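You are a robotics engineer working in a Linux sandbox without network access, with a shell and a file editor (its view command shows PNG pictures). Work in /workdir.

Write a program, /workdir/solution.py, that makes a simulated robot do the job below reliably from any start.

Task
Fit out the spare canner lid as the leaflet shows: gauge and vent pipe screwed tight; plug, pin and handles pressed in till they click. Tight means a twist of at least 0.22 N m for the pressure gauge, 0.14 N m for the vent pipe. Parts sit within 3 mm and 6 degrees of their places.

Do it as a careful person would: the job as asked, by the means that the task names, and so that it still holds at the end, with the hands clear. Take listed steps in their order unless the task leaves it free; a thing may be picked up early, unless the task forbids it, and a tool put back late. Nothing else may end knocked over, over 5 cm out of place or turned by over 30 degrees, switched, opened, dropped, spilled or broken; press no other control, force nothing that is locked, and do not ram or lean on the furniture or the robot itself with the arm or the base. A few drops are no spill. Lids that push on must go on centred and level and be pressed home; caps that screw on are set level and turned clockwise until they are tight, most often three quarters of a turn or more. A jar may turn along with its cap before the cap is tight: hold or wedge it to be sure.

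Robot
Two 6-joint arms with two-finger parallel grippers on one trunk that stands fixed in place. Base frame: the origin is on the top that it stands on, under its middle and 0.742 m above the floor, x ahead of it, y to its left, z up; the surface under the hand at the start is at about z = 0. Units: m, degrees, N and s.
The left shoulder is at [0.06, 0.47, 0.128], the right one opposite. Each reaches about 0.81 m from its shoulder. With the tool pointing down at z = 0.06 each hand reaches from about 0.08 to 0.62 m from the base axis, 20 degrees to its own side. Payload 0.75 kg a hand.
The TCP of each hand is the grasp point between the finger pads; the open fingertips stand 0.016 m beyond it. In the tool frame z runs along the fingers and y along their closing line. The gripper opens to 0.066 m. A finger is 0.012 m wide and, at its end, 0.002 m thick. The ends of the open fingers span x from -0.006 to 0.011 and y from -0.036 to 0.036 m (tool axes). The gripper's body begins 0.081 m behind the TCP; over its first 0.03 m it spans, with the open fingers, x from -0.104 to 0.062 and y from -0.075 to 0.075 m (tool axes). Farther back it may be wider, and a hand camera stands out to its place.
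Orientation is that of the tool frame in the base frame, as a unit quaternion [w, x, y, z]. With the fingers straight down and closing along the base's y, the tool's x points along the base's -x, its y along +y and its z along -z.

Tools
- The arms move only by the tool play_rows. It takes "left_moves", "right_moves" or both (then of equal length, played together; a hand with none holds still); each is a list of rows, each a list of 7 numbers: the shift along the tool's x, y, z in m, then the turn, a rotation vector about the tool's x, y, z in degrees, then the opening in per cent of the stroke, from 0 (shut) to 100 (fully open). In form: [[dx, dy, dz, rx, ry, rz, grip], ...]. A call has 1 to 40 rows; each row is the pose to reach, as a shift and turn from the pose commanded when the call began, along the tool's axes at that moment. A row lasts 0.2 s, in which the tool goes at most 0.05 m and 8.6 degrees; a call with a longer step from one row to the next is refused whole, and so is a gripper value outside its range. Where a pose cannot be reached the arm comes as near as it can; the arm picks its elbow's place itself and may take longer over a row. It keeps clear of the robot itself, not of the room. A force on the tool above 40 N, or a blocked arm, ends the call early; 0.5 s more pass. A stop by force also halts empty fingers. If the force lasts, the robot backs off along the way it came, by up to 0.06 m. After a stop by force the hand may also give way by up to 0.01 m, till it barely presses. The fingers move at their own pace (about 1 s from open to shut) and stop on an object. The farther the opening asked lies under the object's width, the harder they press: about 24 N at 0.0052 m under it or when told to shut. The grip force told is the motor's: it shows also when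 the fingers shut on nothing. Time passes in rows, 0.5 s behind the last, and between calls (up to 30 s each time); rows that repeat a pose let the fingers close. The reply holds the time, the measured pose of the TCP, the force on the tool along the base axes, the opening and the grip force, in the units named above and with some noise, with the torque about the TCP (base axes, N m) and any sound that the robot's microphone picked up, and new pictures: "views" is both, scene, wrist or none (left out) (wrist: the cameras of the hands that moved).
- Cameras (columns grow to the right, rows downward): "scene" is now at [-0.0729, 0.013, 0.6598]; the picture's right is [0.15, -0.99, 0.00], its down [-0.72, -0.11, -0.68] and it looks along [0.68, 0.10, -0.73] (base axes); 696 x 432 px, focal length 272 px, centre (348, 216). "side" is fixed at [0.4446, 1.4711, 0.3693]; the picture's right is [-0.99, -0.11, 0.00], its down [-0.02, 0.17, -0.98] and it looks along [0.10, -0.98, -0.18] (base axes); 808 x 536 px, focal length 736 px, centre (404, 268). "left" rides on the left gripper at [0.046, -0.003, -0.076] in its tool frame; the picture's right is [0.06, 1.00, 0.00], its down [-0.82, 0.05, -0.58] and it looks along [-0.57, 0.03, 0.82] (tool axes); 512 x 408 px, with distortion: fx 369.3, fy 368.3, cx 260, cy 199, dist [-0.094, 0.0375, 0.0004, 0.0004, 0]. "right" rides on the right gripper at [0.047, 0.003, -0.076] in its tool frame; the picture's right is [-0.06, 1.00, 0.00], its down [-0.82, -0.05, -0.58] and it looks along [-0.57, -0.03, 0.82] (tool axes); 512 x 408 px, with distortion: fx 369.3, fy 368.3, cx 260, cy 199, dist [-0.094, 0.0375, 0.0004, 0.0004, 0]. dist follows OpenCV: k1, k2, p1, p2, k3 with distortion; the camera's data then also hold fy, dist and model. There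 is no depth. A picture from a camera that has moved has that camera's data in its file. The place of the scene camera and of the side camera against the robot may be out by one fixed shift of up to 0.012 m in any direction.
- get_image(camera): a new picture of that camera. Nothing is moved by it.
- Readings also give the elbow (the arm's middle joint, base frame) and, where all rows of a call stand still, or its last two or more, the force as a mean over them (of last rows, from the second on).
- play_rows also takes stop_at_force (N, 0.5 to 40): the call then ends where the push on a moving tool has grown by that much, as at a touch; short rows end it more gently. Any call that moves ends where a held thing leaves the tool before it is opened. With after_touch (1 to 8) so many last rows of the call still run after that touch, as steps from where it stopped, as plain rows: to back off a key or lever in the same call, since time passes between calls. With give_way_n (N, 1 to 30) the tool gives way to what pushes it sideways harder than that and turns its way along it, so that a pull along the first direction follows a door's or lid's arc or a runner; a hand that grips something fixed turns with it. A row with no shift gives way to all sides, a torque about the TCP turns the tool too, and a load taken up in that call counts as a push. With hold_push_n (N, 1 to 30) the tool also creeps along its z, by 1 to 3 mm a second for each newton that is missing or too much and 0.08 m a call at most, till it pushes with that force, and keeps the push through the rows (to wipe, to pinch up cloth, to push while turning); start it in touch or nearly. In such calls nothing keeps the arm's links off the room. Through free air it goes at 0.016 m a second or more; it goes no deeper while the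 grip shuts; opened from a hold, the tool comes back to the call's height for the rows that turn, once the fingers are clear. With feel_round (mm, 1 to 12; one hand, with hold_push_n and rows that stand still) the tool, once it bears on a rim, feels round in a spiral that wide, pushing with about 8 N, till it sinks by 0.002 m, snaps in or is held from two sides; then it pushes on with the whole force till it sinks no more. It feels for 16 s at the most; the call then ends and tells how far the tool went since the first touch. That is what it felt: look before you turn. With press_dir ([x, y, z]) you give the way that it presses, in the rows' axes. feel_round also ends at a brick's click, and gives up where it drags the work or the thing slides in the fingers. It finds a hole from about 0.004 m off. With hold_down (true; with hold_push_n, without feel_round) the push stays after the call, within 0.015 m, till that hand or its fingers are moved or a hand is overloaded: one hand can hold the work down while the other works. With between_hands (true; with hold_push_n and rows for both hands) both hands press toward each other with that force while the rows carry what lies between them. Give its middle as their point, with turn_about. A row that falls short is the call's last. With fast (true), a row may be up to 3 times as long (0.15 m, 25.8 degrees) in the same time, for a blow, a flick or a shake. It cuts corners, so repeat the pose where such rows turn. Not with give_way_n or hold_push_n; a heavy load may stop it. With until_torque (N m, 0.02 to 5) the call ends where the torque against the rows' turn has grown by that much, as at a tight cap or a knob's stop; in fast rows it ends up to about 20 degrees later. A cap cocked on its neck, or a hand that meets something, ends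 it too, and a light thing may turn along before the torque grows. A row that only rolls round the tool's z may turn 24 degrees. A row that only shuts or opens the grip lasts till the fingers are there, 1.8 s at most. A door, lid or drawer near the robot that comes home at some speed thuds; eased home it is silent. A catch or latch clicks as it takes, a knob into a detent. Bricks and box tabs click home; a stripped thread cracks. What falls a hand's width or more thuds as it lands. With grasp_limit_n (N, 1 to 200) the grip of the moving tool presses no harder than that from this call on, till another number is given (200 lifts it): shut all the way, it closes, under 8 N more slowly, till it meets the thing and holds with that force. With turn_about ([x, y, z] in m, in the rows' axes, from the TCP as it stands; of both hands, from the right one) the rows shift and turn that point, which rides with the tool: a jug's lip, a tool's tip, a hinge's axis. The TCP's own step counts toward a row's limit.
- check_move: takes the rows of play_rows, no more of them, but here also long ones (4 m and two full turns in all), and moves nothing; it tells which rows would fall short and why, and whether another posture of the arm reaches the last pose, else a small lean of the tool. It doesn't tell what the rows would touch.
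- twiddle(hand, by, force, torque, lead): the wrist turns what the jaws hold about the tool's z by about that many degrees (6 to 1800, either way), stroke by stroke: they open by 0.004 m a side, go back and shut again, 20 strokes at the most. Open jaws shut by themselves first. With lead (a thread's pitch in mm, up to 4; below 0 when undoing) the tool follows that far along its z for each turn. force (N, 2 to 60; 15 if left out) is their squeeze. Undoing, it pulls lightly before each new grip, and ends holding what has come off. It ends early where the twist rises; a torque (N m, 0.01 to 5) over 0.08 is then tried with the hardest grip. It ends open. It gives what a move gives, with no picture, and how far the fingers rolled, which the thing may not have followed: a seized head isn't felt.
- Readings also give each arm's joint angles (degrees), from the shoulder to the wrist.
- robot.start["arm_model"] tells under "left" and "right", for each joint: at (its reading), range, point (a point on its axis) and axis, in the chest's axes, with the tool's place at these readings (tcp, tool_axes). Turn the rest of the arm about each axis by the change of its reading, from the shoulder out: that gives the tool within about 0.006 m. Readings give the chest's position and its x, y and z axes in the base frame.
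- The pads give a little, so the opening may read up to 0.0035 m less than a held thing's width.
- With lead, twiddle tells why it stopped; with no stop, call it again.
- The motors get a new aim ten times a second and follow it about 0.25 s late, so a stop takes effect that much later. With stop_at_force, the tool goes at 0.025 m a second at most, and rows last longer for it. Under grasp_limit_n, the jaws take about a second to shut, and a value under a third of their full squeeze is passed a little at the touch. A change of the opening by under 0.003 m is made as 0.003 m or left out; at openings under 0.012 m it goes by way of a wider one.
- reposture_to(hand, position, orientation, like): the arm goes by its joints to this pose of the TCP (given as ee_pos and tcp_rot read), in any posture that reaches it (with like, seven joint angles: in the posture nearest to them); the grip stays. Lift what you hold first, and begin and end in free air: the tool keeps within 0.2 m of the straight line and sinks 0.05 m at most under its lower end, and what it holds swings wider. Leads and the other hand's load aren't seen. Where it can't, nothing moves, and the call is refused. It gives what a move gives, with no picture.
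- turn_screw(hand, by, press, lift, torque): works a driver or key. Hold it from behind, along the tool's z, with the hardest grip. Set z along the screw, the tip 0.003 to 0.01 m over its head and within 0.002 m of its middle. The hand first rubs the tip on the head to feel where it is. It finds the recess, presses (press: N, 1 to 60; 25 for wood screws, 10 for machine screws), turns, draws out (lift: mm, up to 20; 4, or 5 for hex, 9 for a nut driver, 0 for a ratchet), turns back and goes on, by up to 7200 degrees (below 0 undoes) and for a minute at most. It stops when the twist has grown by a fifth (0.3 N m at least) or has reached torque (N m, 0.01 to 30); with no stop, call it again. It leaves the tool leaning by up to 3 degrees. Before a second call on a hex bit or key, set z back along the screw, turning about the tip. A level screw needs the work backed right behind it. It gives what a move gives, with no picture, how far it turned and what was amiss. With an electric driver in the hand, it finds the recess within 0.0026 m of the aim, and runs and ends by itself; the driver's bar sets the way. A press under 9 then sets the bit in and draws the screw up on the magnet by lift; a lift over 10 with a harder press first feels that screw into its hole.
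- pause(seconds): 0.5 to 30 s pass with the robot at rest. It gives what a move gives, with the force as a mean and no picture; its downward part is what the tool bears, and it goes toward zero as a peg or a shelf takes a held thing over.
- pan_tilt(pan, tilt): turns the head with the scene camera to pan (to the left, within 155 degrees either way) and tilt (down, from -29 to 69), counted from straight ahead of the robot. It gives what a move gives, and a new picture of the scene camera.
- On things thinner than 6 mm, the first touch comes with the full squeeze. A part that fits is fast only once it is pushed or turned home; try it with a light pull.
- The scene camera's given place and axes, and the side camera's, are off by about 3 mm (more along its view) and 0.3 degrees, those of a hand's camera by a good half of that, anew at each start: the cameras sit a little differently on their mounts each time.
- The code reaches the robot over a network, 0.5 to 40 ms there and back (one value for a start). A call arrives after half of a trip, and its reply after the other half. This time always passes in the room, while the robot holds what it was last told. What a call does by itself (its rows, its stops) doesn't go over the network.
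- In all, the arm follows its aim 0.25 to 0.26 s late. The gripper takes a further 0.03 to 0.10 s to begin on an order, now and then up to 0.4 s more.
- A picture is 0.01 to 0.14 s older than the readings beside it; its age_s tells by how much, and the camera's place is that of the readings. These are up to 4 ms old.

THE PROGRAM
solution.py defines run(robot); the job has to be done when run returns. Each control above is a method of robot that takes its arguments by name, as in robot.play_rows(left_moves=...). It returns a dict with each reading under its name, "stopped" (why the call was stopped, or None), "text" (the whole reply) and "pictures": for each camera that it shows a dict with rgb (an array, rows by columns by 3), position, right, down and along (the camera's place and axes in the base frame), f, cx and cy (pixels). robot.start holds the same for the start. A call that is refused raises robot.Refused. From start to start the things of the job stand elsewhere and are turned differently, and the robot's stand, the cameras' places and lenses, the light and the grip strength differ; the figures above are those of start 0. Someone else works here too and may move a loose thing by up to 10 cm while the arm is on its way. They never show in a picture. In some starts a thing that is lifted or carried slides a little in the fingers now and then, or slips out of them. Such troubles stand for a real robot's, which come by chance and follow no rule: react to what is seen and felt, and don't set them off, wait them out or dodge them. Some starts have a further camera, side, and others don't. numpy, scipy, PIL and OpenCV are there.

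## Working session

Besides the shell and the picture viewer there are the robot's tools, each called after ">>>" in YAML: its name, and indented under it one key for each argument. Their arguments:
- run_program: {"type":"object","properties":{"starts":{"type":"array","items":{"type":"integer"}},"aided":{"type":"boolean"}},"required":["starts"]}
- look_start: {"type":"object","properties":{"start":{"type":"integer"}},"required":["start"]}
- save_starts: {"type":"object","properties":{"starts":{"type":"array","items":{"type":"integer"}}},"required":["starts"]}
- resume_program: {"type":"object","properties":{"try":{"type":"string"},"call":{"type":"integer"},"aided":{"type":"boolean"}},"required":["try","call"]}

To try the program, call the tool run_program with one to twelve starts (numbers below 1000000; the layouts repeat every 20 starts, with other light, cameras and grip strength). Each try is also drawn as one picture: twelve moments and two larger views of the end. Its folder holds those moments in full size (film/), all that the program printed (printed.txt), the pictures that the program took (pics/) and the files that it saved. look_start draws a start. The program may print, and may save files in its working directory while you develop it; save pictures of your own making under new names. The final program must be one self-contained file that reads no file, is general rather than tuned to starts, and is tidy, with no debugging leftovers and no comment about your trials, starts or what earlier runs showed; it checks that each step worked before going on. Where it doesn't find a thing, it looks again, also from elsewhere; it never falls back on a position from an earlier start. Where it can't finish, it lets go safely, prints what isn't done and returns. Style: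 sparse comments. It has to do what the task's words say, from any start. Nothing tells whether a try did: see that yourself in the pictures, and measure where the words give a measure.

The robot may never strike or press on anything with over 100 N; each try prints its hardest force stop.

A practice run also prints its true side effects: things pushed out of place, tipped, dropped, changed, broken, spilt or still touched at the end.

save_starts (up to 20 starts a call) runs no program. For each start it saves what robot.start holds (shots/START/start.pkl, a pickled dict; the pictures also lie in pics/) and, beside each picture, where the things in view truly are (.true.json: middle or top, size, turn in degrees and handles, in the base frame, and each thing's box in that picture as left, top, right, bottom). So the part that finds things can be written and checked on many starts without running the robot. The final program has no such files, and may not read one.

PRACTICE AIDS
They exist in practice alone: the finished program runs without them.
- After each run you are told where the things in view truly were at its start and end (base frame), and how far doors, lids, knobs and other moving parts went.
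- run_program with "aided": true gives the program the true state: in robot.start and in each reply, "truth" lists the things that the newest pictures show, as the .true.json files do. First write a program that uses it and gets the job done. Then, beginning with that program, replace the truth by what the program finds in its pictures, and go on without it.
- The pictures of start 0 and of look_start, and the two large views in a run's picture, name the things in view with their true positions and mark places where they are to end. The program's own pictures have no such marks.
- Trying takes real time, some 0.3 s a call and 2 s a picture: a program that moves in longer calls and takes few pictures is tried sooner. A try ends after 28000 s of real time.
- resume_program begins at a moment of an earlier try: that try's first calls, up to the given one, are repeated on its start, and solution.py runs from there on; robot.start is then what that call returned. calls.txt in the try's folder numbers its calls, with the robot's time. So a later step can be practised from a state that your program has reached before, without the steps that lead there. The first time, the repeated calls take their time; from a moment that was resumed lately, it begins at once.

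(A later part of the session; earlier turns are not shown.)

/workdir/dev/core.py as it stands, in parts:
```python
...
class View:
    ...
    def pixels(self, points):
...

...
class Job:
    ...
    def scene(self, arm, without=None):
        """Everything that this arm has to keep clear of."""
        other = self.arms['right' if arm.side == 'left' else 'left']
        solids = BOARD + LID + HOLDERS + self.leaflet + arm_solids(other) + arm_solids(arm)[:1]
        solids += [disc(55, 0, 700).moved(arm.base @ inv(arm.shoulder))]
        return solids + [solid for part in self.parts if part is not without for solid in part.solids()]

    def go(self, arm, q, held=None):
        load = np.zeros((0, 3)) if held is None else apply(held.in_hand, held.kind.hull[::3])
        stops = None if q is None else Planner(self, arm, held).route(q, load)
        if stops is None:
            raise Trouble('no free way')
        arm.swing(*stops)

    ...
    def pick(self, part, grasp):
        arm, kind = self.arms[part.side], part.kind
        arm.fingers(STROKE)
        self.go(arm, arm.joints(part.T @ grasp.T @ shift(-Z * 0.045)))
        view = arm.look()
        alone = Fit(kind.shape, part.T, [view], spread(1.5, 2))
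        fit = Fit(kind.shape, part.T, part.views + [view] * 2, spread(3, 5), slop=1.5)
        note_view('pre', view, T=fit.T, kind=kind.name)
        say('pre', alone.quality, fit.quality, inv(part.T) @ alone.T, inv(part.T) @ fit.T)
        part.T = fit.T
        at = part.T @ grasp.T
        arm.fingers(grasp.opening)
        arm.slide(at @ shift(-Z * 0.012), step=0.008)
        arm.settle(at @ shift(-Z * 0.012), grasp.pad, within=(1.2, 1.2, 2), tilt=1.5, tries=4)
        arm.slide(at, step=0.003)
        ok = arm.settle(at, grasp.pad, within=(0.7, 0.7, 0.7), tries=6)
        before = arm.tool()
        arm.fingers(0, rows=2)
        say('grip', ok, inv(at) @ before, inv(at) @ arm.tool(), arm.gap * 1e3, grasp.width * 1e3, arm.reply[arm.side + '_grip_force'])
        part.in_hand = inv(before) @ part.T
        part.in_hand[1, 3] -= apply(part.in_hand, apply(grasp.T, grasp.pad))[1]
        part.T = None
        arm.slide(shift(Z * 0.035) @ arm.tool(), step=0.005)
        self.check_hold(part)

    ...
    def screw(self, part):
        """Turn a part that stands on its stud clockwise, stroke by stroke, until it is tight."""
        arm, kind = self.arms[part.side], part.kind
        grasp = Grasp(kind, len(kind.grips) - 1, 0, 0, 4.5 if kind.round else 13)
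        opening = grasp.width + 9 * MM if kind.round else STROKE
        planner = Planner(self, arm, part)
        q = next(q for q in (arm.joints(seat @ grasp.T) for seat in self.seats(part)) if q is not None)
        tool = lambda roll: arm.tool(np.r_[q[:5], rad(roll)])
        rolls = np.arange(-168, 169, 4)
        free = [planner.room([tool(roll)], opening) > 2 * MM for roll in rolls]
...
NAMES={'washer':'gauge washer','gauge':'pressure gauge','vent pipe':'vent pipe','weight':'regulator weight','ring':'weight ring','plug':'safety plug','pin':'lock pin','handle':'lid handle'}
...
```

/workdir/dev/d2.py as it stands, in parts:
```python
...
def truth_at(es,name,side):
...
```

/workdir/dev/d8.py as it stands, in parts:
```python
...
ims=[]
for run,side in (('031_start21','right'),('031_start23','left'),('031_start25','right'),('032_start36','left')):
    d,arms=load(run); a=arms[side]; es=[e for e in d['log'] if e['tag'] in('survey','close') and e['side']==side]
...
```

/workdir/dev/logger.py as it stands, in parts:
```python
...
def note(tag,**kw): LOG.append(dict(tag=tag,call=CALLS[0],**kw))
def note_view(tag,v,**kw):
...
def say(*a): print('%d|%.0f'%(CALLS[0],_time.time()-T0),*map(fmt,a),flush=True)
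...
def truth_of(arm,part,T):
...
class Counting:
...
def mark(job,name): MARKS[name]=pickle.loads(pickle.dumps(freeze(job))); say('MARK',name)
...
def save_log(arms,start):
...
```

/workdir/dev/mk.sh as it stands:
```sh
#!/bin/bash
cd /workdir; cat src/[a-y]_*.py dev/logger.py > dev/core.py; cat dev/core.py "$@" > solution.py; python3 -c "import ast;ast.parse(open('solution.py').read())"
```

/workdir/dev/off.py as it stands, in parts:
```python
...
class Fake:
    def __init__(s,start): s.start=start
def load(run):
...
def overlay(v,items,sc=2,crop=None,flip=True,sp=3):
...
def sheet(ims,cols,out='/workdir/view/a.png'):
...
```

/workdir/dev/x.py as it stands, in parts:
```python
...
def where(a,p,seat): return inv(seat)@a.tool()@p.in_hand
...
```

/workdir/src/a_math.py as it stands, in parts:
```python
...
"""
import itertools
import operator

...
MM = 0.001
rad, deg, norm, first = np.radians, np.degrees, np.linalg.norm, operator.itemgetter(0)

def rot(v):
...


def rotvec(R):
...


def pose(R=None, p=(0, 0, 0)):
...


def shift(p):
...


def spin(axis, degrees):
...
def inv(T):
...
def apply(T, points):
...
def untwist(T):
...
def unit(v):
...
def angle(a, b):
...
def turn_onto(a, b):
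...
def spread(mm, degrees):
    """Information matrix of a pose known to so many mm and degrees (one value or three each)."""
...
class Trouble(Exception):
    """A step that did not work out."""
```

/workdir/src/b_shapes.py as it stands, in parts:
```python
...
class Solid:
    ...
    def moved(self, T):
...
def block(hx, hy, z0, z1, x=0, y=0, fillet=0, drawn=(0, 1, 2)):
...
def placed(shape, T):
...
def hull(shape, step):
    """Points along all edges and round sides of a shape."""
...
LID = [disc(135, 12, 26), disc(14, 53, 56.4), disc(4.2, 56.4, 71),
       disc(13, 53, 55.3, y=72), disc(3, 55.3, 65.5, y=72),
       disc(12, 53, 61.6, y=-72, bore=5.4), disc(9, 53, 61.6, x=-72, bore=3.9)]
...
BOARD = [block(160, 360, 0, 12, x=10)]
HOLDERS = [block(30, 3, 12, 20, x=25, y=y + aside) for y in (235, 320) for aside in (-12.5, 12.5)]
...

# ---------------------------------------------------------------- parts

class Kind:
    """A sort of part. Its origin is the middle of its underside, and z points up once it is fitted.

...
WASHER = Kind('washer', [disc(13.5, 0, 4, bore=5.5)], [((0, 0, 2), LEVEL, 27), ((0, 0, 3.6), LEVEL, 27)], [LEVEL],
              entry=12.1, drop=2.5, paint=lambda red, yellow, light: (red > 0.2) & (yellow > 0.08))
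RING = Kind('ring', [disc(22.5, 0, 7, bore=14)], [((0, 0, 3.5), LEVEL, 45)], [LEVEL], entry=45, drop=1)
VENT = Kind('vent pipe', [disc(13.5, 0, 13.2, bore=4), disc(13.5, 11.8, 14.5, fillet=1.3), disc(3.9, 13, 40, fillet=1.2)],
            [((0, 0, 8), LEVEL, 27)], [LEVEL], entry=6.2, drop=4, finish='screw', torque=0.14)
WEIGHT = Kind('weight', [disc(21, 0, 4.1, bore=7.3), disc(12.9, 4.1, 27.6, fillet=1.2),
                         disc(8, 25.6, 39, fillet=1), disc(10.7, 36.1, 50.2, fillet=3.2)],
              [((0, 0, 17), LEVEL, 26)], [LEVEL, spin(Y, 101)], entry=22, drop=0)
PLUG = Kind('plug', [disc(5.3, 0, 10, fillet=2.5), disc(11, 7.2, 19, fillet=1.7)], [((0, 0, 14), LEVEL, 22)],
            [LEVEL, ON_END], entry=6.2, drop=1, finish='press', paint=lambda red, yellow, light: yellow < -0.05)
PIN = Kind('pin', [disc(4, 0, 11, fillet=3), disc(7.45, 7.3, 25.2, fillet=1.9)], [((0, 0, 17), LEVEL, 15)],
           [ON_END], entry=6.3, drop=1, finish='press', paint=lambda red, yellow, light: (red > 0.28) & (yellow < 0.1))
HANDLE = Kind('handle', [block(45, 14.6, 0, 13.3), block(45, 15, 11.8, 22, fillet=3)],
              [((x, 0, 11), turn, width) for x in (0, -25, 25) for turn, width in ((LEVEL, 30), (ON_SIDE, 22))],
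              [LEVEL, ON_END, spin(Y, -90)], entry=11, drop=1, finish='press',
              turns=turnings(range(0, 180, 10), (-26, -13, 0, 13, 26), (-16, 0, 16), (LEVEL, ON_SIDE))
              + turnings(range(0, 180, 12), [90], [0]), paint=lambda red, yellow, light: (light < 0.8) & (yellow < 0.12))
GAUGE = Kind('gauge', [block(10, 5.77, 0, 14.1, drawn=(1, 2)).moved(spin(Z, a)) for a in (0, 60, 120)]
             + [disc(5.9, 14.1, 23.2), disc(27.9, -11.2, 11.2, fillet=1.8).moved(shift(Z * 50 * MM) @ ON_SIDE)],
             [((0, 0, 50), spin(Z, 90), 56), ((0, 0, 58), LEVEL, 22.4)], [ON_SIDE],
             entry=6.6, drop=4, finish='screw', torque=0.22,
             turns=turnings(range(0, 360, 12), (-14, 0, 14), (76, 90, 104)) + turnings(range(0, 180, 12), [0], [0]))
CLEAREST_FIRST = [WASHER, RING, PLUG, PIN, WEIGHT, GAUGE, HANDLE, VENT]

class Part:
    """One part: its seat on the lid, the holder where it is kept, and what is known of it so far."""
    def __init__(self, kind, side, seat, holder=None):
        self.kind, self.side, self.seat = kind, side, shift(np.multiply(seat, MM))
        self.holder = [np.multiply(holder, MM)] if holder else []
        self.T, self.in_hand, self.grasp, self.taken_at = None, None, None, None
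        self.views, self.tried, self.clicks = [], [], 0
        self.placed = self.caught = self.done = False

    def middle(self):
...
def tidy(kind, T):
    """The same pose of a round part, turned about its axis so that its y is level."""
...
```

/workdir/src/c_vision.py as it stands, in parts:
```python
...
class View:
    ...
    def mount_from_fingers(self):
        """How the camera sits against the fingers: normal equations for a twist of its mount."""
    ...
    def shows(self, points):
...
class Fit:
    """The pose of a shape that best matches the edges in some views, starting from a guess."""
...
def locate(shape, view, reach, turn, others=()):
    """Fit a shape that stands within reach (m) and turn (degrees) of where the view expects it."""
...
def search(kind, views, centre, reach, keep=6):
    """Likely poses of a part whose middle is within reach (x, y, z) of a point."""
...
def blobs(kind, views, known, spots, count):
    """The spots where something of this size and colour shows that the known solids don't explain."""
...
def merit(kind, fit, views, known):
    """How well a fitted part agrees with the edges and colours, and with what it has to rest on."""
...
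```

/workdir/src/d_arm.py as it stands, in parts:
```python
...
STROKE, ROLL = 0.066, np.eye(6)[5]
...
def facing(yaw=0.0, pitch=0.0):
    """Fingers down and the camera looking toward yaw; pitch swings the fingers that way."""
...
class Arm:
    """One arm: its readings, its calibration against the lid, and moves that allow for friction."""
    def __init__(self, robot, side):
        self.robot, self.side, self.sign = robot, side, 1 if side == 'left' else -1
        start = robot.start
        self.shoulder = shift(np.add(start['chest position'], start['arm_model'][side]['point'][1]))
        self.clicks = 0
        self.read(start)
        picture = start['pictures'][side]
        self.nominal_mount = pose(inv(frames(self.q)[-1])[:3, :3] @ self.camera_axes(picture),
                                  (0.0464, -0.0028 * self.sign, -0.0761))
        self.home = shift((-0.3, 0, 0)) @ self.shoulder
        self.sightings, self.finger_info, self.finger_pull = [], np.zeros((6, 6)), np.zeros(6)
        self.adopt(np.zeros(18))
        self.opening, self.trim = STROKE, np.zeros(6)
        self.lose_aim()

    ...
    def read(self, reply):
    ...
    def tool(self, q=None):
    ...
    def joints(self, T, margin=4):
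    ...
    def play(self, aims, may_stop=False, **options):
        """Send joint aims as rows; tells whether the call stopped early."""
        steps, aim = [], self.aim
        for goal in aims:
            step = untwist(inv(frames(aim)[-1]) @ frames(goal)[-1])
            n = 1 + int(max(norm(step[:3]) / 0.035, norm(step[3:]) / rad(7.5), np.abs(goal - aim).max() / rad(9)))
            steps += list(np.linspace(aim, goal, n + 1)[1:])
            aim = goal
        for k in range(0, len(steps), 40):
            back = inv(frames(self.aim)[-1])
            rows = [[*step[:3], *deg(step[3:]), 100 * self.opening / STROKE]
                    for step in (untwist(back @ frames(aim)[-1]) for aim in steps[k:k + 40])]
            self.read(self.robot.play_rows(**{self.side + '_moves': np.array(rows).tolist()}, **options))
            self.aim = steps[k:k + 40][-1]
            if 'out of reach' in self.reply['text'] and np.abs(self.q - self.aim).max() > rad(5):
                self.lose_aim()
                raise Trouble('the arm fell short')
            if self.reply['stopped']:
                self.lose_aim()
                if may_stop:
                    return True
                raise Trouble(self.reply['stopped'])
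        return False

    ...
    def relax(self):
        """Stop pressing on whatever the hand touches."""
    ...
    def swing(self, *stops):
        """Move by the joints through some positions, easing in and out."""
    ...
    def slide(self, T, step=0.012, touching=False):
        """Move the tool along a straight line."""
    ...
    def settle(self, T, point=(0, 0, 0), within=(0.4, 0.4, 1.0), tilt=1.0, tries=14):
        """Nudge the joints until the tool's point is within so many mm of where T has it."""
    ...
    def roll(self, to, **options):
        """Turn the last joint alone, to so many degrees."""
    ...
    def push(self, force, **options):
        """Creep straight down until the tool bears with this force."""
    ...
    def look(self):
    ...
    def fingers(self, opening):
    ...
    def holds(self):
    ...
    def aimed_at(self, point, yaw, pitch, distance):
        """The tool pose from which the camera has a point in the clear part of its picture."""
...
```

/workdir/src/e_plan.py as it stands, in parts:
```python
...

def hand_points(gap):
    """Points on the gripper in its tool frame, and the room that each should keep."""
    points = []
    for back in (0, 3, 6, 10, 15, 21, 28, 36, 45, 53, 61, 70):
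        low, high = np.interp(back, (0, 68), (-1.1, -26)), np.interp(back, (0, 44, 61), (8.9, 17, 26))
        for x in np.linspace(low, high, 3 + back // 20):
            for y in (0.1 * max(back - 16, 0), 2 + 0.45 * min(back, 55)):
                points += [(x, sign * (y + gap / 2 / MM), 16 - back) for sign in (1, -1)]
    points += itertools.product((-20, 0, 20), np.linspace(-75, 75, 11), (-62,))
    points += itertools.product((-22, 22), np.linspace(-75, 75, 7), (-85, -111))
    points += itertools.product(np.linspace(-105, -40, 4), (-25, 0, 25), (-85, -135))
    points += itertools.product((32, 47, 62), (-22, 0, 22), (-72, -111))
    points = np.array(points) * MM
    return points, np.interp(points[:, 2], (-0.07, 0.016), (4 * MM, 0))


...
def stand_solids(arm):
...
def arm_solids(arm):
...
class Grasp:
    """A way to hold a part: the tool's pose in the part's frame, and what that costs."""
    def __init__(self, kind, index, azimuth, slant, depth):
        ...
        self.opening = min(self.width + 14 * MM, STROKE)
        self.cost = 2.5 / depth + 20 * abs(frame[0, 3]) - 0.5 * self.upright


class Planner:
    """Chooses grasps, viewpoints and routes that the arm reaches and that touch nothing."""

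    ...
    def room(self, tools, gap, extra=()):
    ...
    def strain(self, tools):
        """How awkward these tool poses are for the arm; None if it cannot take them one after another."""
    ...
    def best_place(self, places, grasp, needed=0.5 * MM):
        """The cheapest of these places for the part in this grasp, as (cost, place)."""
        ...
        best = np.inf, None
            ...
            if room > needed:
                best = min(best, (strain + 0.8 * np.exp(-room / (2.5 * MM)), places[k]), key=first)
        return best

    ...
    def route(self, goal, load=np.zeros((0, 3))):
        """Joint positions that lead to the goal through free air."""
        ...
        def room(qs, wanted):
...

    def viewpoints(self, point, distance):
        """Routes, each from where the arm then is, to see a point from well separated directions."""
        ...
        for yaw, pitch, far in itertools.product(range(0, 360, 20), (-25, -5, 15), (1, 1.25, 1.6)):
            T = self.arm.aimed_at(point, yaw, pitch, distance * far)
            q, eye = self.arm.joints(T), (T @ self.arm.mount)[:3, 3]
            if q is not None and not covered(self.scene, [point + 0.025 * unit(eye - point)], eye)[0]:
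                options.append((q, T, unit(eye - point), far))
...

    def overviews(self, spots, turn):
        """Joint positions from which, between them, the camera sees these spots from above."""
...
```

```bash
cd /workdir && sed -i 's/key=first/key=by_cost/g' src/e_plan.py && sed -i 's/rad, deg, norm, first = /rad, deg, norm, by_cost = /' src/a_math.py && python3 - <<'E'
p='/workdir/src/e_plan.py'; s=open(p).read()
s=s.replace("def viewpoints(self, point, distance):","def viewpoints(self, point, radius):").replace("pitch, distance * far)","pitch, (0.15 + radius) * far)").replace("point + 0.025 * unit(eye - point)","point + (radius + 0.01) * unit(eye - point)")
s=s.replace("    def overviews(self, spots, turn):","    def overviews(self, spots, turn):")
open(p,'w').write(s)
p='/workdir/src/d_arm.py'; s=open(p).read()
s=s.replace("        self.clicks = 0\n","        self.clicks, self.surveys, self.sight = 0, 0, None\n        self.parking = rad([-10 * self.sign, -25, 95, 0, 105, 0])\n")
open(p,'w').write(s)
p='/workdir/src/b_shapes.py'; s=open(p).read()
s=s.replace("        self.views, self.tried, self.clicks = [], [], 0","        self.leads, self.views, self.tried, self.clicks = [], [], [], 0")
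s=s.replace("""

# ---------------------------------------------------------------- parts
""","""LEAFLET = [block(80, 280, 0, 310, x=80).moved(shift((0.178, 0.22, 0)) @ spin(Y, 30)), block(100, 280, 0, 10, x=280, y=220)]


# ---------------------------------------------------------------- parts
""").replace("235)]\nLEAFLET","235)]\nLEAFLET")
open(p,'w').write(s)
E
cat > src/f_job.py <<'E'
# ---------------------------------------------------------------- the job

class Job:
    def __init__(self, robot):
        self.faults = Trouble, robot.Refused
        self.arms = {side: Arm(robot, side) for side in ('left', 'right')}
        self.lid = np.eye(4)
        self.weight = Part(WEIGHT, 'left', (0, 72, 73.2))
        self.parts = [Part(WASHER, 'right', (0, 0, 56.4), holder=(100, -310, 22)),
                      Part(GAUGE, 'right', (0, 0, 60.4)),
                      Part(VENT, 'left', (0, 72, 55.3), holder=(110, 235, 32)),
                      self.weight,
                      Part(RING, 'left', (0, 72, 77.3), holder=(25, 235, 23.5)),
                      Part(RING, 'left', (0, 72, 84.3), holder=(25, 320, 23.5)),
                      Part(PLUG, 'right', (0, -72, 54.4)),
                      Part(PIN, 'right', (-72, 0, 54.3)),
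                      Part(HANDLE, 'left', (0, 160.4, 28.2)),
                      Part(HANDLE, 'right', (0, -160.4, 28.2))]

    # the scene, and getting about in it

    def other(self, arm):
        return self.arms['right' if arm.side == 'left' else 'left']

    def known(self, without=None):
        solids = BOARD + HOLDERS + placed(LID, self.lid) + [s for arm in self.arms.values() for s in stand_solids(arm)]
        return solids + [solid for part in self.parts if part is not without for solid in part.solids()]

    def scene(self, arm, without=None):
        """Everything that this arm has to keep clear of."""
        return self.known(without) + LEAFLET + arm_solids(self.other(arm))

    def seat(self, part):
        seat = self.lid @ part.seat
        if part.kind is RING:
            seat[:2, 3] = self.weight.middle()[:2]
        return seat

    def go(self, arm, q, held=None):
        load = np.zeros((0, 3)) if held is None else apply(held.in_hand, held.kind.hull[::3])
        stops = None if q is None else Planner(self, arm, held).route(q, load)
        if stops is None:
            raise Trouble('no free way')
        arm.swing(*stops)

    def park(self, arm):
        if np.abs(arm.q - arm.parking).max() > rad(4):
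            self.go(arm, arm.parking)

    def use(self, side):
        self.park(self.other(self.arms[side]))
        return self.arms[side]

    # looking

    def calibrate(self, arm):
        g = arm.sign
        plan = [((0, 0.04 * g, 0.04), -60 * g, -5, 0.33), ((0, 0.06 * g, 0.04), -10 * g, -15, 0.25),
                ((0, 0.16 * g, 0.03), 10 * g, 10, 0.24), ((0, 0.06 * g, 0.04), -75 * g, 25, 0.24),
                ((0, 0.07 * g, 0.04), -120 * g, -15, 0.23), ((0, 0.14 * g, 0.03), -170 * g, 0, 0.25)]
        for point, yaw, pitch, distance in plan * 2:
            q = arm.joints(arm.aimed_at(np.array(point), yaw, pitch, distance if arm.sightings else 0.33))
            if q is None or len(arm.sightings) == len(plan):
                continue
            arm.swing(q)
            view = arm.look()
            if not arm.sightings:
                arm.sight, (arm.finger_info, arm.finger_pull) = view, view.mount_from_fingers()
            fit = locate(LID, view, *((0.02, 3) if arm.sightings else (0.13, 12)))
            note_view('cal', view, quality=fit.quality)  #D
            if fit.quality > 0.42:
                arm.calibrate(view, fit)
        arm.swing(arm.parking)
        if len(arm.sightings) < 3:
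            raise Trouble('cannot find the lid')

    def recognise(self, part, views, spot, expected=None):
        """The best fit of a part near a spot; its quality counts colour and support too."""
        kind, known = part.kind, self.known(part)
        twins = [other.middle() for other in self.parts if other.kind is kind and other is not part and other.T is not None]
        guesses = [expected] if expected is not None else search(kind, views, spot, [0.012 + 0.4 * kind.radius] * 2 + [0.018])
        if kind is HANDLE and expected is None:
            guesses += [T @ shift(2 * kind.middle) @ spin(X, 180) for T in guesses[:3]]
        reaches = (10, 8, 6, 4, 3, 2, 2) if kind.radius > 0.03 else (6, 4, 3, 2, 2)
        fits = [Fit(kind.shape, T, views, spread(8, 15), reaches, known, slop=1) for T in guesses]
        for fit in fits:
            fit.T = tidy(kind, fit.T)
            fit.quality = merit(kind, fit, views, known) * all(norm(apply(fit.T, kind.middle) - twin) > 4 * MM for twin in twins)
        return max(fits, key=lambda fit: fit.quality)

    def survey(self, side, wanted):
        """Look over one side from above; every loose part there gets leads to where it may lie."""
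        arm = self.use(side)

        def area(step):
            more = 0.05 if arm.surveys else 0
            spots = np.array([(x, y * arm.sign, 0.02 if np.hypot(x, y) > 0.125 else 0.06)
                              for x in np.arange(-0.225 - more, 0.255 + more, step) for y in np.arange(0.015 - more, 0.47 + more, step)])
            clear = np.min([solid.distance(spots) for solid in LEAFLET + stand_solids(arm)], 0) > 0.015
            return spots[clear & (np.hypot(*spots.T[:2]) > (0 if more else 0.145))]

        views, spots = [], area(0.004)
        for q in Planner(self, arm).overviews(area(0.03), (0, 30, 15, 45)[arm.surveys % 4]):
            stops = Planner(self, arm).route(q)
            if stops:
                arm.swing(*stops)
                arm.fingers(STROKE)
                views.append(arm.look())
                note_view('survey', views[-1])  #D
        arm.surveys += 1
        loose = [part for part in self.parts if part is wanted or part.side == side and not part.placed]
        for part in loose:
            part.leads, part.T = part.holder if part.T is None else [part.middle()], None
        for part in sorted(loose, key=lambda part: (CLEAREST_FIRST.index(part.kind), part is wanted)):
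            self.sight(part, views, spots)

    def sight(self, part, views, spots):
        kind, fits = part.kind, []
        marked = [solid for solid in self.known() if solid.half[0] < 0.08 or solid.T[2, 3] < 0.01 and solid.cylinder]
        for spot in part.leads + blobs(kind, views, marked, spots, 3 + 2 * (kind not in (PLUG, PIN))):
            near = [view for view in views if view.shows(spot)]
            near.sort(key=lambda view: norm(view.T[:3, 3] - spot) - view.shows(spot + kind.hull[::5] - kind.middle).mean())
            fits += [self.recognise(part, near[:3], spot)] if near else []
            if len(near) > 1 and fits[-1].quality > 0.7:
                break
        fits = sorted((fit for fit in fits if fit.quality > 0.38), key=lambda fit: -fit.quality)[:3]
        part.T, part.leads = fits[0].T if fits else None, [apply(fit.T, kind.middle) for fit in fits]
        say('sight', kind.name, [round(fit.quality, 2) for fit in fits], part.T is not None and part.middle() * 1e3)  #D

    def look_round(self, arm, spot, radius):
        views = []
        for stops in itertools.islice(Planner(self, arm).viewpoints(spot, radius), 3):
            arm.swing(*stops)
            arm.fingers(STROKE)
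            views.append(arm.look())
            note_view('round', views[-1], point=spot)  #D
        return views

    def track_lid(self, views):
        fitted = [part for part in self.parts if part.done]
        hiding = [solid for part in self.parts for solid in part.solids()]
        fit = Fit(LID, self.lid, views, spread((3, 3, 0.02), (0.01, 0.01, 1)), (8, 6, 4, 3, 2), hiding, slop=0.05, spacing=5)
        say('lid', fit.quality, fit.count, fit.T)  #D
        if fit.quality > 0.35 and fit.count > 150:
            for part in fitted:
                part.T = fit.T @ inv(self.lid) @ part.T
            self.lid = fit.T

    def examine(self, part, spot):
        """Look at a spot closely from three sides; tells whether the part is there."""
        if abs(spot[1]) > 0.19:
            part.side = 'left' if spot[1] > 0 else 'right'
        views = self.look_round(self.use(part.side), spot, part.kind.radius)
        if not views:
            return False
        fits = []
        if part.placed:
            self.track_lid(views)
            fits.append(self.recognise(part, views, spot, part.T))
        if not fits or fits[0].quality < 0.55:
            fits.append(self.recognise(part, views, spot))
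        fit = max(fits, key=lambda fit: fit.quality)
        note('fit', T=fit.T, kind=part.kind.name, n=len(views))  #D
        say('examine', part.kind.name, len(views), [round(f.quality, 2) for f in fits], apply(fit.T, part.kind.middle) * 1e3, truth_of(self.arms[part.side], part, fit.T))  #D
        if fit.quality < 0.4:
            part.T, part.placed = None, False
            return False
        part.T, part.views = fit.T, views
        for other in self.parts:
            if other is not part and other.T is not None and not other.done and norm(other.middle() - spot) < 0.04 + other.kind.radius:
                fit = self.recognise(other, views, other.middle())
                other.T = fit.T if fit.quality > 0.4 else None
        return True

    def find(self, part):
        """Find a part exactly: where it was last seen, else by looking over the table again."""
        own, far = part.side, self.other(self.arms[part.side]).side
        part.leads = ([] if part.T is None else [part.middle()]) + part.leads[1:]
        for side in (None, own, own, far, own, far):
            if side:
                self.survey(side, part)
            while part.leads:
                if self.examine(part, part.leads.pop(0)):
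                    part.leads = []
                    return
        raise Lost('cannot find the ' + part.kind.name)

    def seated(self, part):
        off = inv(self.seat(part)) @ part.T
        say('off', off, angle(off[:3, 2], Z)) if part.placed else 0  #D
        mm, degrees = (2.5, 5) if part.kind is WEIGHT else (3.8, 8)
        return (norm(off[:2, 3]) < mm * MM and -4 * MM < off[2, 3] < part.kind.drop + 3.2 * MM
                and angle(off[:3, 2], Z) < degrees and (part.kind is not HANDLE or abs(off[1, 0]) < 0.12))

    # handling

    def pick(self, part, grasp):
        arm, kind = self.arms[part.side], part.kind
        arm.fingers(grasp.opening)
        self.go(arm, arm.joints(part.T @ grasp.T @ shift(-Z * 0.045)))
        view, known = arm.look(), self.known(part)
        alone = Fit(kind.shape, part.T, [view], spread(1.5, 2), (8, 6, 4, 3, 2), known)
        both = Fit(kind.shape, part.T, part.views + [view] * 2, spread(3, 5), others=known, slop=1.5)
        note_view('pre', view, T=alone.T, kind=kind.name)  #D
        say('pre', alone.quality, alone.count, both.quality, inv(part.T) @ alone.T, inv(part.T) @ both.T)  #D
        if alone.count > 30 and (alone.quality < 0.3 or norm(apply(alone.T, kind.middle) - part.middle()) > 5 * MM):
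            raise Trouble('it has moved')
        part.T, part.grasp = both.T, grasp
        at = part.T @ grasp.T
        arm.slide(at @ shift(-Z * 0.012), step=0.008)
        arm.settle(at @ shift(-Z * 0.012), grasp.pad, within=(1.2, 1.2, 2), tilt=1.5, tries=4)
        arm.slide(at, step=0.003)
        arm.settle(at, grasp.pad, within=(0.7, 0.7, 0.7), tries=6)
        part.taken_at, part.clicks = arm.tool(), arm.clicks
        part.tried.append(grasp.key)
        say('at', inv(at) @ arm.tool())  #D
        if norm(apply(part.taken_at, grasp.pad) - apply(at, grasp.pad)) > 3 * MM:
            raise Trouble('something is in the way')
        arm.fingers(0)
        say('grip', inv(at) @ arm.tool(), arm.gap * 1e3, grasp.width * 1e3, arm.reply[arm.side + '_grip_force'])  #D
        if not grasp.fits(arm.gap):
            raise Trouble('missed')
        part.in_hand, part.T, part.placed = inv(part.taken_at) @ part.T, None, False
        arm.slide(shift(Z * 0.035) @ arm.tool(), step=0.005)
        self.check_hold(part)

    def check_hold(self, part):
        """See how the part sits in the fingers now. The pads keep it centred and square to them."""
        arm, grasp = self.arms[part.side], part.grasp
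        view = arm.look()
        if not grasp.fits(arm.gap):
            raise Trouble('it slipped')
        held = part.in_hand @ grasp.frame
        held = shift(-Y * held[1, 3]) @ held @ pose(rot(rotvec(turn_onto(Y, held[1, :3])) * grasp.squared))
        shape, guess = placed(part.kind.shape, inv(grasp.frame)), arm.tool() @ held
        prior = spread((1.5, 0.3, 1.5), np.where(grasp.squared, 0.2, 3))

        def fitted(reach, x=0, z=0, pitch=0):
            fit = Fit(shape, guess @ shift(np.array([x, 0, z]) * MM) @ spin(Y, pitch), [view], prior, (reach, 6, 4, 3, 2))
            change = untwist(inv(guess) @ fit.T)
            return fit.quality - 8 * norm(change[:3]) - 0.2 * norm(change[3:]), fit

        fits = [fitted(reach) for reach in (6, 10, 16)]
        if max(fits, key=by_cost)[0] < 0.6:
            fits += [fitted(12, pitch=pitch) for pitch in (-24, -12, 12, 24)]
            fits += [fitted(12, x, z) for x, z in itertools.product((-5, 0, 5), repeat=2)]
        fit = max(fits, key=by_cost)[1]
        part.in_hand = inv(arm.tool()) @ (fit.T if fit.quality > 0.25 else guess) @ inv(grasp.frame)
        note_view('held', view, T=arm.tool() @ part.in_hand, kind=part.kind.name)  #D
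        say('held', fit.quality, fit.count, inv(guess) @ fit.T, arm.gap * 1e3, truth_of(arm, part, arm.tool() @ part.in_hand))  #D
        return view

    def hover(self, part, places):
        """Bring a held part over the handiest of the places; returns that place and the view of it."""
        arm = self.arms[part.side]
        for _ in range(4):
            grasp = copy.copy(part.grasp)
            grasp.T = inv(part.in_hand)
            place = Planner(self, arm, part).best_place(places, grasp, needed=-1.5 * MM)[1]
            if place is None:
                break
            self.go(arm, arm.joints(shift(Z * (part.kind.entry + 0.02)) @ place @ grasp.T), part)
            view = self.check_hold(part)
            change = untwist(grasp.T @ part.in_hand)
            if norm(change[:3]) < 4 * MM and norm(change[3:]) < rad(5):
                return place, view
        raise Trouble('it sits badly in the fingers')

    def lower(self, part, target, gate):
        """Let a held part down, lined up exactly as it passes the gate; returns how high it stays."""
        arm, entry, tip = self.arms[part.side], part.kind.entry, part.in_hand[:3, 3]

        def at(height):
            return shift(Z * height) @ target @ inv(part.in_hand)

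        def height():
            return (arm.tool() @ part.in_hand - target)[2, 3]

        for h, within in [(entry + 4 * MM, 0.8)] + [(gate + 4 * MM, 0.6)] * (0 < gate < entry) + [(gate + 1.5 * MM, 0.45)] * (gate > 0):
            arm.slide(at(h), step=0.004)
            arm.settle(at(h), tip, within=(within, within, 0.9), tries=8)
            say('  settled', inv(target) @ arm.tool() @ part.in_hand)  #D
        for h in np.linspace(h, -1.5 * MM, 2 + int(h / 0.003))[1:]:
            arm.slide(at(h), step=0.002, touching=True)
            say('  to', h * 1e3, inv(target) @ arm.tool() @ part.in_hand)  #D
            if height() > h + 3.8 * MM:
                break
        arm.relax()
        if height() > max(gate - 3 * MM, 3 * MM) and gate and part.kind is not RING:
            arm.push(8, feel_round=5)
            arm.push(1)
            say('  felt', inv(target) @ arm.tool() @ part.in_hand)  #D
        return height()

    def put(self, part, places, on_lid):
        arm, kind = self.arms[part.side], part.kind
        gate = on_lid * kind.entry
        if on_lid and kind is RING:
            gate = (self.weight.T - places[0])[2, 3] + WEIGHT_SHOULDER
        for attempt in range(5):
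            target, view = self.hover(part, places)
            if on_lid:
                assembly = placed(LID, self.lid) + [solid for other in self.parts if other.done for solid in other.solids()]
                fit = Fit(assembly, np.eye(4), [view], spread(0.5, 0.15), others=placed(kind.shape, arm.tool() @ part.in_hand))
                aside = (apply(fit.T, target[:3, 3]) - target[:3, 3]) * (fit.quality > 0.4 and fit.count > 60)
                say('aside', fit.quality, fit.count, (apply(fit.T, target[:3, 3]) - target[:3, 3]) * 1e3)  #D
                target = shift(aside * [1, 1, 0] + apply(spin(Z, 100 * attempt), X) * 1.3 * MM * (attempt > 0)) @ target
            if self.lower(part, target, gate) < (3 if on_lid else 6) * MM:
                part.T, part.in_hand, part.placed = arm.tool() @ part.in_hand, None, on_lid
                return self.withdraw(arm, part.grasp.opening)
            arm.slide(shift(Z * (kind.entry + 0.02)) @ target @ inv(part.in_hand), step=0.004)
        raise Trouble('it does not go on')

    def withdraw(self, arm, opening):
        arm.fingers(opening)
        for way in (-arm.tool()[:3, 2], Z):
            T = shift(way * 0.04) @ arm.tool()
            if arm.joints(T, margin=1) is not None:
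                return arm.slide(T, step=0.006)

    def recover(self, part):
        """After a mishap: put back what the hand still holds, let go and back off."""
        arm = self.arms[part.side]
        arm.relax()
        if part.in_hand is not None and arm.holds():
            arm.slide(shift(Z * 0.02) @ arm.tool(), step=0.005)
            self.go(arm, arm.joints(shift(Z * 0.035) @ part.taken_at), part)
            arm.slide(shift(Z * MM) @ part.taken_at, step=0.003)
            arm.relax()
            part.T = arm.tool() @ part.in_hand
        part.in_hand = None
        if Planner(self, arm).room([arm.tool()], STROKE) < 0.02:
            self.withdraw(arm, max(arm.opening, part.grasp.opening if part.grasp else 0))

    def press(self, part):
        """Press a part home with the shut fingers, harder and harder until it clicks."""
        arm, planner = self.arms[part.side], Planner(self, self.arms[part.side], part)
        top = apply(part.T, 2 * part.kind.middle)
        tools = [shift(top) @ facing(yaw) @ shift(-FINGERTIP) for yaw in range(0, 360, 20)]
        costs = [(planner.strain([T, shift(Z * 0.03) @ T]), T) for T in tools if planner.room([T], 0) > 4 * MM]
        at = min((option for option in costs if option[0] is not None), key=by_cost, default=(0, None))[1]
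        if at is None:
            raise Trouble('no room to press it')
        arm.fingers(0)
        self.go(arm, arm.joints(shift(Z * 0.03) @ at))
        arm.slide(shift(Z * 3 * MM) @ at, step=0.006)
        arm.settle(shift(Z * 3 * MM) @ at, FINGERTIP, within=(0.8, 0.8, 1.5), tilt=2, tries=6)
        for force in (10, 17, 24, 30, 30):
            arm.push(force)
            say('  push', force, inv(at) @ arm.tool(), arm.force)  #D
            part.caught = arm.clicks > part.clicks
            if part.caught:
                break
        arm.push(1)
        self.withdraw(arm, 0)
        if not part.caught:
            raise Trouble('it does not click')

    def screw(self, part):
        """Turn a part that stands on its stud clockwise, stroke by stroke, until it is tight."""
        arm, kind, seat = self.arms[part.side], part.kind, self.seat(part)
        grasp = part.grasp = Grasp(kind, len(kind.grips) - 1, 0, 0, 4.5 if kind.round else 13)
        grasp.opening, rise = (grasp.width + 9 * MM, 0) if kind.round else (STROKE, 0.022)
        yaw = deg(np.arctan2(part.T[1, 0], part.T[0, 0]))
        part.T = pose(spin(Z, yaw)[:3, :3], seat[:3, 3])
        q = next((q for q in (arm.joints(part.T @ alike @ grasp.T) for alike in kind.alike) if q is not None), None)
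        if q is None:
            raise Trouble('out of reach')

        def over(roll, height=0.0):
            return shift(Z * height) @ arm.tool(np.r_[q[:5], rad(roll)])

        planner = Planner(self, arm, part)
        runs = itertools.groupby(range(-168, 169, 4), lambda roll: planner.room([over(roll)], grasp.opening) > 3.5 * MM)
        low, *_, high = max((list(run) for free, run in runs if free), key=len, default=[0, 0])
        start = low if kind.round else low + (deg(q[5]) - low) % 180
        say('window', low, high, start)  #D
        arm.fingers(grasp.opening)
        self.go(arm, arm.joints(over(start, 0.06)))
        arm.slide(over(start, 0.01), step=0.006)
        arm.settle(over(start, 0.01), within=(1, 1, 1.5), tilt=1.5, tries=5)
        turned, wanted = 0, kind.torque + 0.32
        for _ in range(40):
            if (arm.tool() - over(start))[2, 3] > 4 * MM:
                arm.slide(over(start), step=0.004)
            arm.settle(over(start), within=(0.8, 0.8, 1), tilt=2, tries=5)
            arm.fingers(0)
            if not grasp.fits(arm.gap):
                raise Trouble('missed')
            start = deg(arm.q[5])
            stopped = arm.roll(high, may_stop=True, until_torque=0.28)
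            most = arm.torque
            for _ in range(8 * stopped):
                if most > wanted or arm.aim[5] > rad(high + 2):
                    break
                arm.play([arm.aim + ROLL * rad(2)] * 2)
                most = max(most, arm.torque)
                say('    step', deg(arm.q[5]), arm.torque)  #D
            end = deg(arm.q[5])
            turned, part.T = turned + end - start, part.T @ spin(Z, start - end)
            part.caught = part.caught or turned > 120
            say('  stroke', turned, (inv(seat) @ arm.tool())[:3, 3] * 1e3, most, arm.gap * 1e3)  #D
            if most > wanted:
                return self.withdraw(arm, grasp.opening)
            if stopped and turned > 700 or turned > 1300:
                wanted = max(wanted - 0.04, kind.torque + 0.15)
            arm.fingers(grasp.opening)
            if rise:
                arm.slide(over(end, rise), step=0.008)
            start = low if kind.round else low + (end - low) % 180
            arm.roll(start)
        raise Trouble('it does not get tight')

    def fit_out(self, part):
        """Look at the part and do what it needs next, until it is fitted."""
        trouble = None
        for _ in range(12):
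            try:
                if trouble:
                    self.recover(part)
                    trouble = None
                if not part.caught:
                    self.find(part)
                if part.caught or self.seated(part):
                    part.placed = True
                    if part.kind.finish:
                        getattr(self, part.kind.finish)(part)
                    part.done, part.views = True, []
                    return
                seats = [shift(Z * part.kind.drop) @ self.seat(part) @ spin(Z, a) for a in range(0, 360, 180 if part.kind is HANDLE else 15)]
                grasp, places = Planner(self, self.use(part.side), part).plan(seats)
                self.pick(part, grasp)
                self.put(part, places, places is seats)
            except self.faults as fault:
                trouble = fault
                say('TROUBLE', part.kind.name, fault)  #D
        if trouble:
            self.recover(part)
        raise Lost(f'could not fit the {part.kind.name}: {trouble or "it does not stay in its place"}')

    def run(self):
        for arm in self.arms.values():
            arm.swing(arm.parking)
        for arm in self.arms.values():
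            self.calibrate(arm)
        for part in self.parts:
            mark(self, 'before %d' % self.parts.index(part))  #D
            self.fit_out(part)
E
python3 - <<'E'
p='/workdir/src/e_plan.py'; s=open(p).read()
s=s.replace("- 0.5 * self.upright\n","- 0.5 * self.upright\n\n    def fits(self, gap):\n        return -4.5 * MM < gap - self.width < 1.5 * MM\n")
s=s.replace("def hand_points(gap):","FINGERTIP = np.array([4, 0, 16]) * MM\n\n\ndef hand_points(gap):")
open(p,'w').write(s)
p='/workdir/src/b_shapes.py'; s=open(p).read()
s=s.replace("CLEAREST_FIRST =","WEIGHT_SHOULDER = 27.6 * MM\nCLEAREST_FIRST =")
open(p,'w').write(s)
p='/workdir/src/a_math.py'; s=open(p).read()
s=s.replace("import itertools\n","import copy\nimport itertools\n").replace('''    """A step that did not work out."""
''','''    """A step that did not work out, and may be tried again."""


class Lost(Exception):
    """The job cannot go on."""
''')
open(p,'w').write(s)
E
cat > dev/main.py <<'E'
def run(robot):
    robot=Counting(robot); job=Job(robot); seed_lid(robot)
    try: job.run(); [job.park(a) for a in job.arms.values()]; say('ALL DONE')
    except (Lost,Trouble) as e: say('GAVE UP',e)
    finally: save_log(job.arms,robot.start)
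E
cat >> dev/logger.py <<'E'
def seed_lid(robot):
    for t in robot.start.get('truth') or []:
        if t['name']=='spare canner lid': TRUTH['lid']=np.array(t['centre'])*[1,1,0]
E
dev/mk.sh dev/main.py; sed -n '/^HOLDERS/,/^# ---/p' src/b_shapes.py
```

```text
HOLDERS = [block(30, 3, 12, 20, x=25, y=y + aside) for y in (235, 320) for aside in (-12.5, 12.5)]
HOLDERS += [disc(11, 12, 20, 30, -230), disc(10, 12, 20, 30, -310), disc(4.2, 12, 22, 100, -230),
            disc(9, 12, 20, 100, -310), disc(4.2, 20, 32, 100, -310), disc(3.2, 12, 20, 110, 235)]
LEAFLET = [block(80, 280, 0, 310, x=80).moved(shift((0.178, 0.22, 0)) @ spin(Y, 30)), block(100, 280, 0, 10, x=280, y=220)]


# ---------------------------------------------------------------- parts
```

```bash
cd /workdir/dev; sed -i 's/^    def __init__(s,start): s.start=start/    Refused=KeyError\n    def __init__(s,start): s.start=start/' off.py; cat > d4.py <<'E'
from off import *
import core
from d2 import truth_at,runs
core.say=lambda *a:0
for run in runs[int(sys.argv[1])::2]:
    d,arms=load(run); lid=np.array([t['centre'] for t in d['start']['truth'] if t['name']=='spare canner lid'][0])*[1,1,0]
    job=Job(Fake(d['start'])); job.arms=arms; line=run[4:];t0=time.time()
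    for side in ('left','right'):
        es=[e for e in d['log'] if e['tag']=='survey' and e['side']==side]; vs=[view(e,arms) for e in es]; a=arms[side]
        spots=np.array([(x,y*a.sign,.02) for x in np.arange(-.225,.255,.004) for y in np.arange(.015,.47,.004)])
        spots=spots[(np.min([s.distance(spots) for s in LEAFLET+stand_solids(a)],0)>.015)&(np.hypot(*spots.T[:2])>.145)]
        for p in sorted([p for p in job.parts if p.side==side],key=lambda p:CLEAREST_FIRST.index(p.kind)):
            p.leads=p.holder; job.sight(p,vs,spots); ts=np.array(truth_at(es,NAMES[p.kind.name],side))-lid
            es_=[norm(ts-l,axis=1).min()*1e3 for l in p.leads]
            line+=' |%s '%p.kind.name[:2]+','.join('%.0f'%e for e in es_)
    print(line,'%.0fs'%(time.time()-t0),flush=True)
E
export OMP_NUM_THREADS=1 OPENBLAS_NUM_THREADS=1; (python3 d4.py 0 > /tmp/o0 2>&1 &  python3 d4.py 1 > /tmp/o1 2>&1; wait); sort /tmp/o0 /tmp/o1
```

```text
start21 |ri 1 |ri 1 |we 2 |ha 18 |ve 1,1,6 |wa 2 |pl 0 |pi 4,2 |ga 1 |ha 2 25s
start22 |ri 2 |ri 2 |we 1 |ha 3 |ve 2,1,16 |wa 1 |pl 3 |pi 1 |ga 2 |ha 2 28s
start23 |ri 2 |ri 2 |we 7,5,316 |ha 2 |ve 2,3,123 |wa 1 |pl 1 |pi 1 |ga 3 |ha 1 37s
start25 |ri 2,116,114 |ri 2 |we 0,110,240 |ha 2,2 |ve 2,2,21 |wa 1 |pl 1 |pi 1 |ga 0 |ha 2 43s
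start26 |ri 1 |ri 1 |we 2 |ha 2 |ve 1,1 |wa 1 |pl 2 |pi 2 |ga 2 |ha 1,16,306 42s
start27 |ri 1 |ri 1 |we 2 |ha 1 |ve 0 |wa 1 |pl 1 |pi 1 |ga 0 |ha 3 23s
start28 |ri 0 |ri 0 |we 1,2,263 |ha 40,20 |ve 1,1,153 |wa 1 |pl 1 |pi 1 |ga 1,401,408 |ha 2 62s
start29 |ri 0 |ri 0 |we 1 |ha 1 |ve 1,1,3 |wa 1 |pl 1 |pi 2 |ga 265 |ha 2,186 39s
start30 |ri 1 |ri 1 |we 2 |ha 1,6 |ve 3,4,32 |wa 1 |pl 2 |pi 1 |ga 1,201,181 |ha 1 52s
start31 |ri 1 |ri 1 |we 2 |ha 1 |ve 2 |wa 1 |pl 1 |pi 2,14 |ga 2 |ha 1 24s
start32 |ri 1 |ri 1 |we 1 |ha 2 |ve 1,1,14 |wa 1 |pl 2 |pi 6 |ga 2 |ha 1 30s
start33 |ri 1 |ri 1,93,121 |we 1 |ha 2 |ve 5,214,214 |wa 1 |pl 1 |pi 2 |ga 1 |ha 2 45s
start34 |ri 1 |ri 2 |we 3,8,134 |ha 2 |ve 1 |wa 1 |pl 1 |pi 1 |ga 2,2,205 |ha 3 31s
start35 |ri 1 |ri 1 |we 1,17 |ha 2 |ve 8,15,2 |wa 1 |pl 1 |pi 1 |ga 2 |ha 3 35s
start36 |ri 4,132,129 |ri 1 |we 2,88,134 |ha 1 |ve 1,12,10 |wa 1 |pl 1 |pi  |ga 1,1,169 |ha 3 49s
start37 |ri 2 |ri 1 |we 2 |ha 2 |ve 2 |wa 1 |pl 3 |pi 1 |ga 1,98 |ha 2 26s
start38 |ri 2 |ri 1 |we 1 |ha 2 |ve 1,242,247 |wa 0 |pl 7 |pi 3 |ga 3 |ha 4 27s
start39 |ri 1 |ri 1 |we 0,5 |ha 4 |ve 4,2,314 |wa 1 |pl 1 |pi 2 |ga 2 |ha 2 39s
start40 |ri 2 |ri 1 |we 1 |ha 2 |ve 2,2,294 |wa 1 |pl 1 |pi 4 |ga 1,295 |ha 2,4 30s
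start44 |ri 0 |ri 1 |we 2,272 |ha 1,383,4 |ve 3,3,426 |wa 2 |pl 1 |pi 5 |ga 1 |ha 15,33,236 57s
```

```bash
cd /workdir/dev; cat > d9.py <<'E'
from off import *
import core
from d2 import truth_at,runs
ims=[]
for run,kind in (('031_start29',GAUGE),('032_start36',PIN)):
    d,arms=load(run); lid=np.array([t['centre'] for t in d['start']['truth'] if t['name']=='spare canner lid'][0])*[1,1,0]
    job=Job(Fake(d['start'])); job.arms=arms; side='right'
    es=[e for e in d['log'] if e['tag']=='survey' and e['side']==side]; vs=[view(e,arms) for e in es]; a=arms[side]
    spots=np.array([(x,y*a.sign,.02) for x in np.arange(-.225,.255,.004) for y in np.arange(.015,.47,.004)])
    spots=spots[(np.min([s.distance(spots) for s in LEAFLET+stand_solids(a)],0)>.015)&(np.hypot(*spots.T[:2])>.145)]
    for p in sorted([p for p in job.parts if p.side==side],key=lambda p:CLEAREST_FIRST.index(p.kind)):
        if p.kind is kind: break
        p.leads=p.holder; job.sight(p,vs,spots)
    t=truth_at(es,NAMES[kind.name],side)[0]-lid; print('true',t)
    marked=[s for s in job.known() if s.half[0]<.08 or s.T[2,3]<.01 and s.cylinder]
    for b in blobs(kind,vs,marked,spots,8):
        near=[v for v in vs if v.shows(b)]; f=job.recognise(p,near[:3],b); print(b,len(near),round(f.quality,2),apply(f.T,kind.middle))
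    ims+=[overlay(v,[],1.5,(v.pixels(t),100)) for v in vs if v.shows(t)]
sheet(ims,3)
E
python3 d9.py
```

```text
0|1 sight washer [np.float64(0.73)] (100.03 -309.61 21.63)
0|2 sight plug [np.float64(0.85)] (8.21 -266.33 21.37)
0|3 sight pin [np.float64(0.84)] (153.46 -220.25 21.11)
true [ 0.112 -0.356  0.023]
[-0.125 -0.271  0.02 ] 2 0.76 [-0.1321 -0.2537  0.0393]
[ 0.127 -0.367  0.02 ] 3 0.75 [ 0.1116 -0.3572  0.0229]
[ 0.083 -0.367  0.02 ] 4 0.75 [ 0.1131 -0.3564  0.0207]
[-0.169 -0.231  0.02 ] 1 0.76 [-0.1539 -0.2401  0.0388]
[ 0.167 -0.015  0.02 ] 1 0.45 [ 0.1608 -0.0474  0.038 ]
[ 0.039 -0.359  0.02 ] 3 0.31 [ 0.058  -0.3403  0.0251]
[ 0.171 -0.359  0.02 ] 3 0.44 [ 0.167  -0.3867  0.0232]
[-0.169 -0.275  0.02 ] 2 0.6 [-0.1424 -0.2511  0.0419]
0|24 sight washer [np.float64(0.79)] (99.79 -309.89 22.72)
0|25 sight plug [np.float64(0.78)] (109.70 -226.34 21.12)
true [ 0.074 -0.413  0.008]
[ 0.075 -0.415  0.02 ] 1 0.31 [ 0.0728 -0.4139  0.0242]
[ 0.071 -0.387  0.02 ] 2 0.17 [ 0.0887 -0.371   0.0216]
[ 0.103 -0.411  0.02 ] 2 0.16 [ 0.101  -0.3993  0.0043]
[ 0.079 -0.443  0.02 ] 2 0.51 [ 0.0758 -0.4222  0.008 ]
[ 0.047 -0.415  0.02 ] 1 0.17 [ 0.0657 -0.4086  0.0254]
[ 0.099 -0.383  0.02 ] 2 0.15 [ 0.0876 -0.3689  0.0312]
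[ 0.043 -0.387  0.02 ] 2 0.09 [ 0.059  -0.3701  0.0089]
[ 0.051 -0.443  0.02 ] 2 0.17 [ 0.0666 -0.427   0.0022]
```

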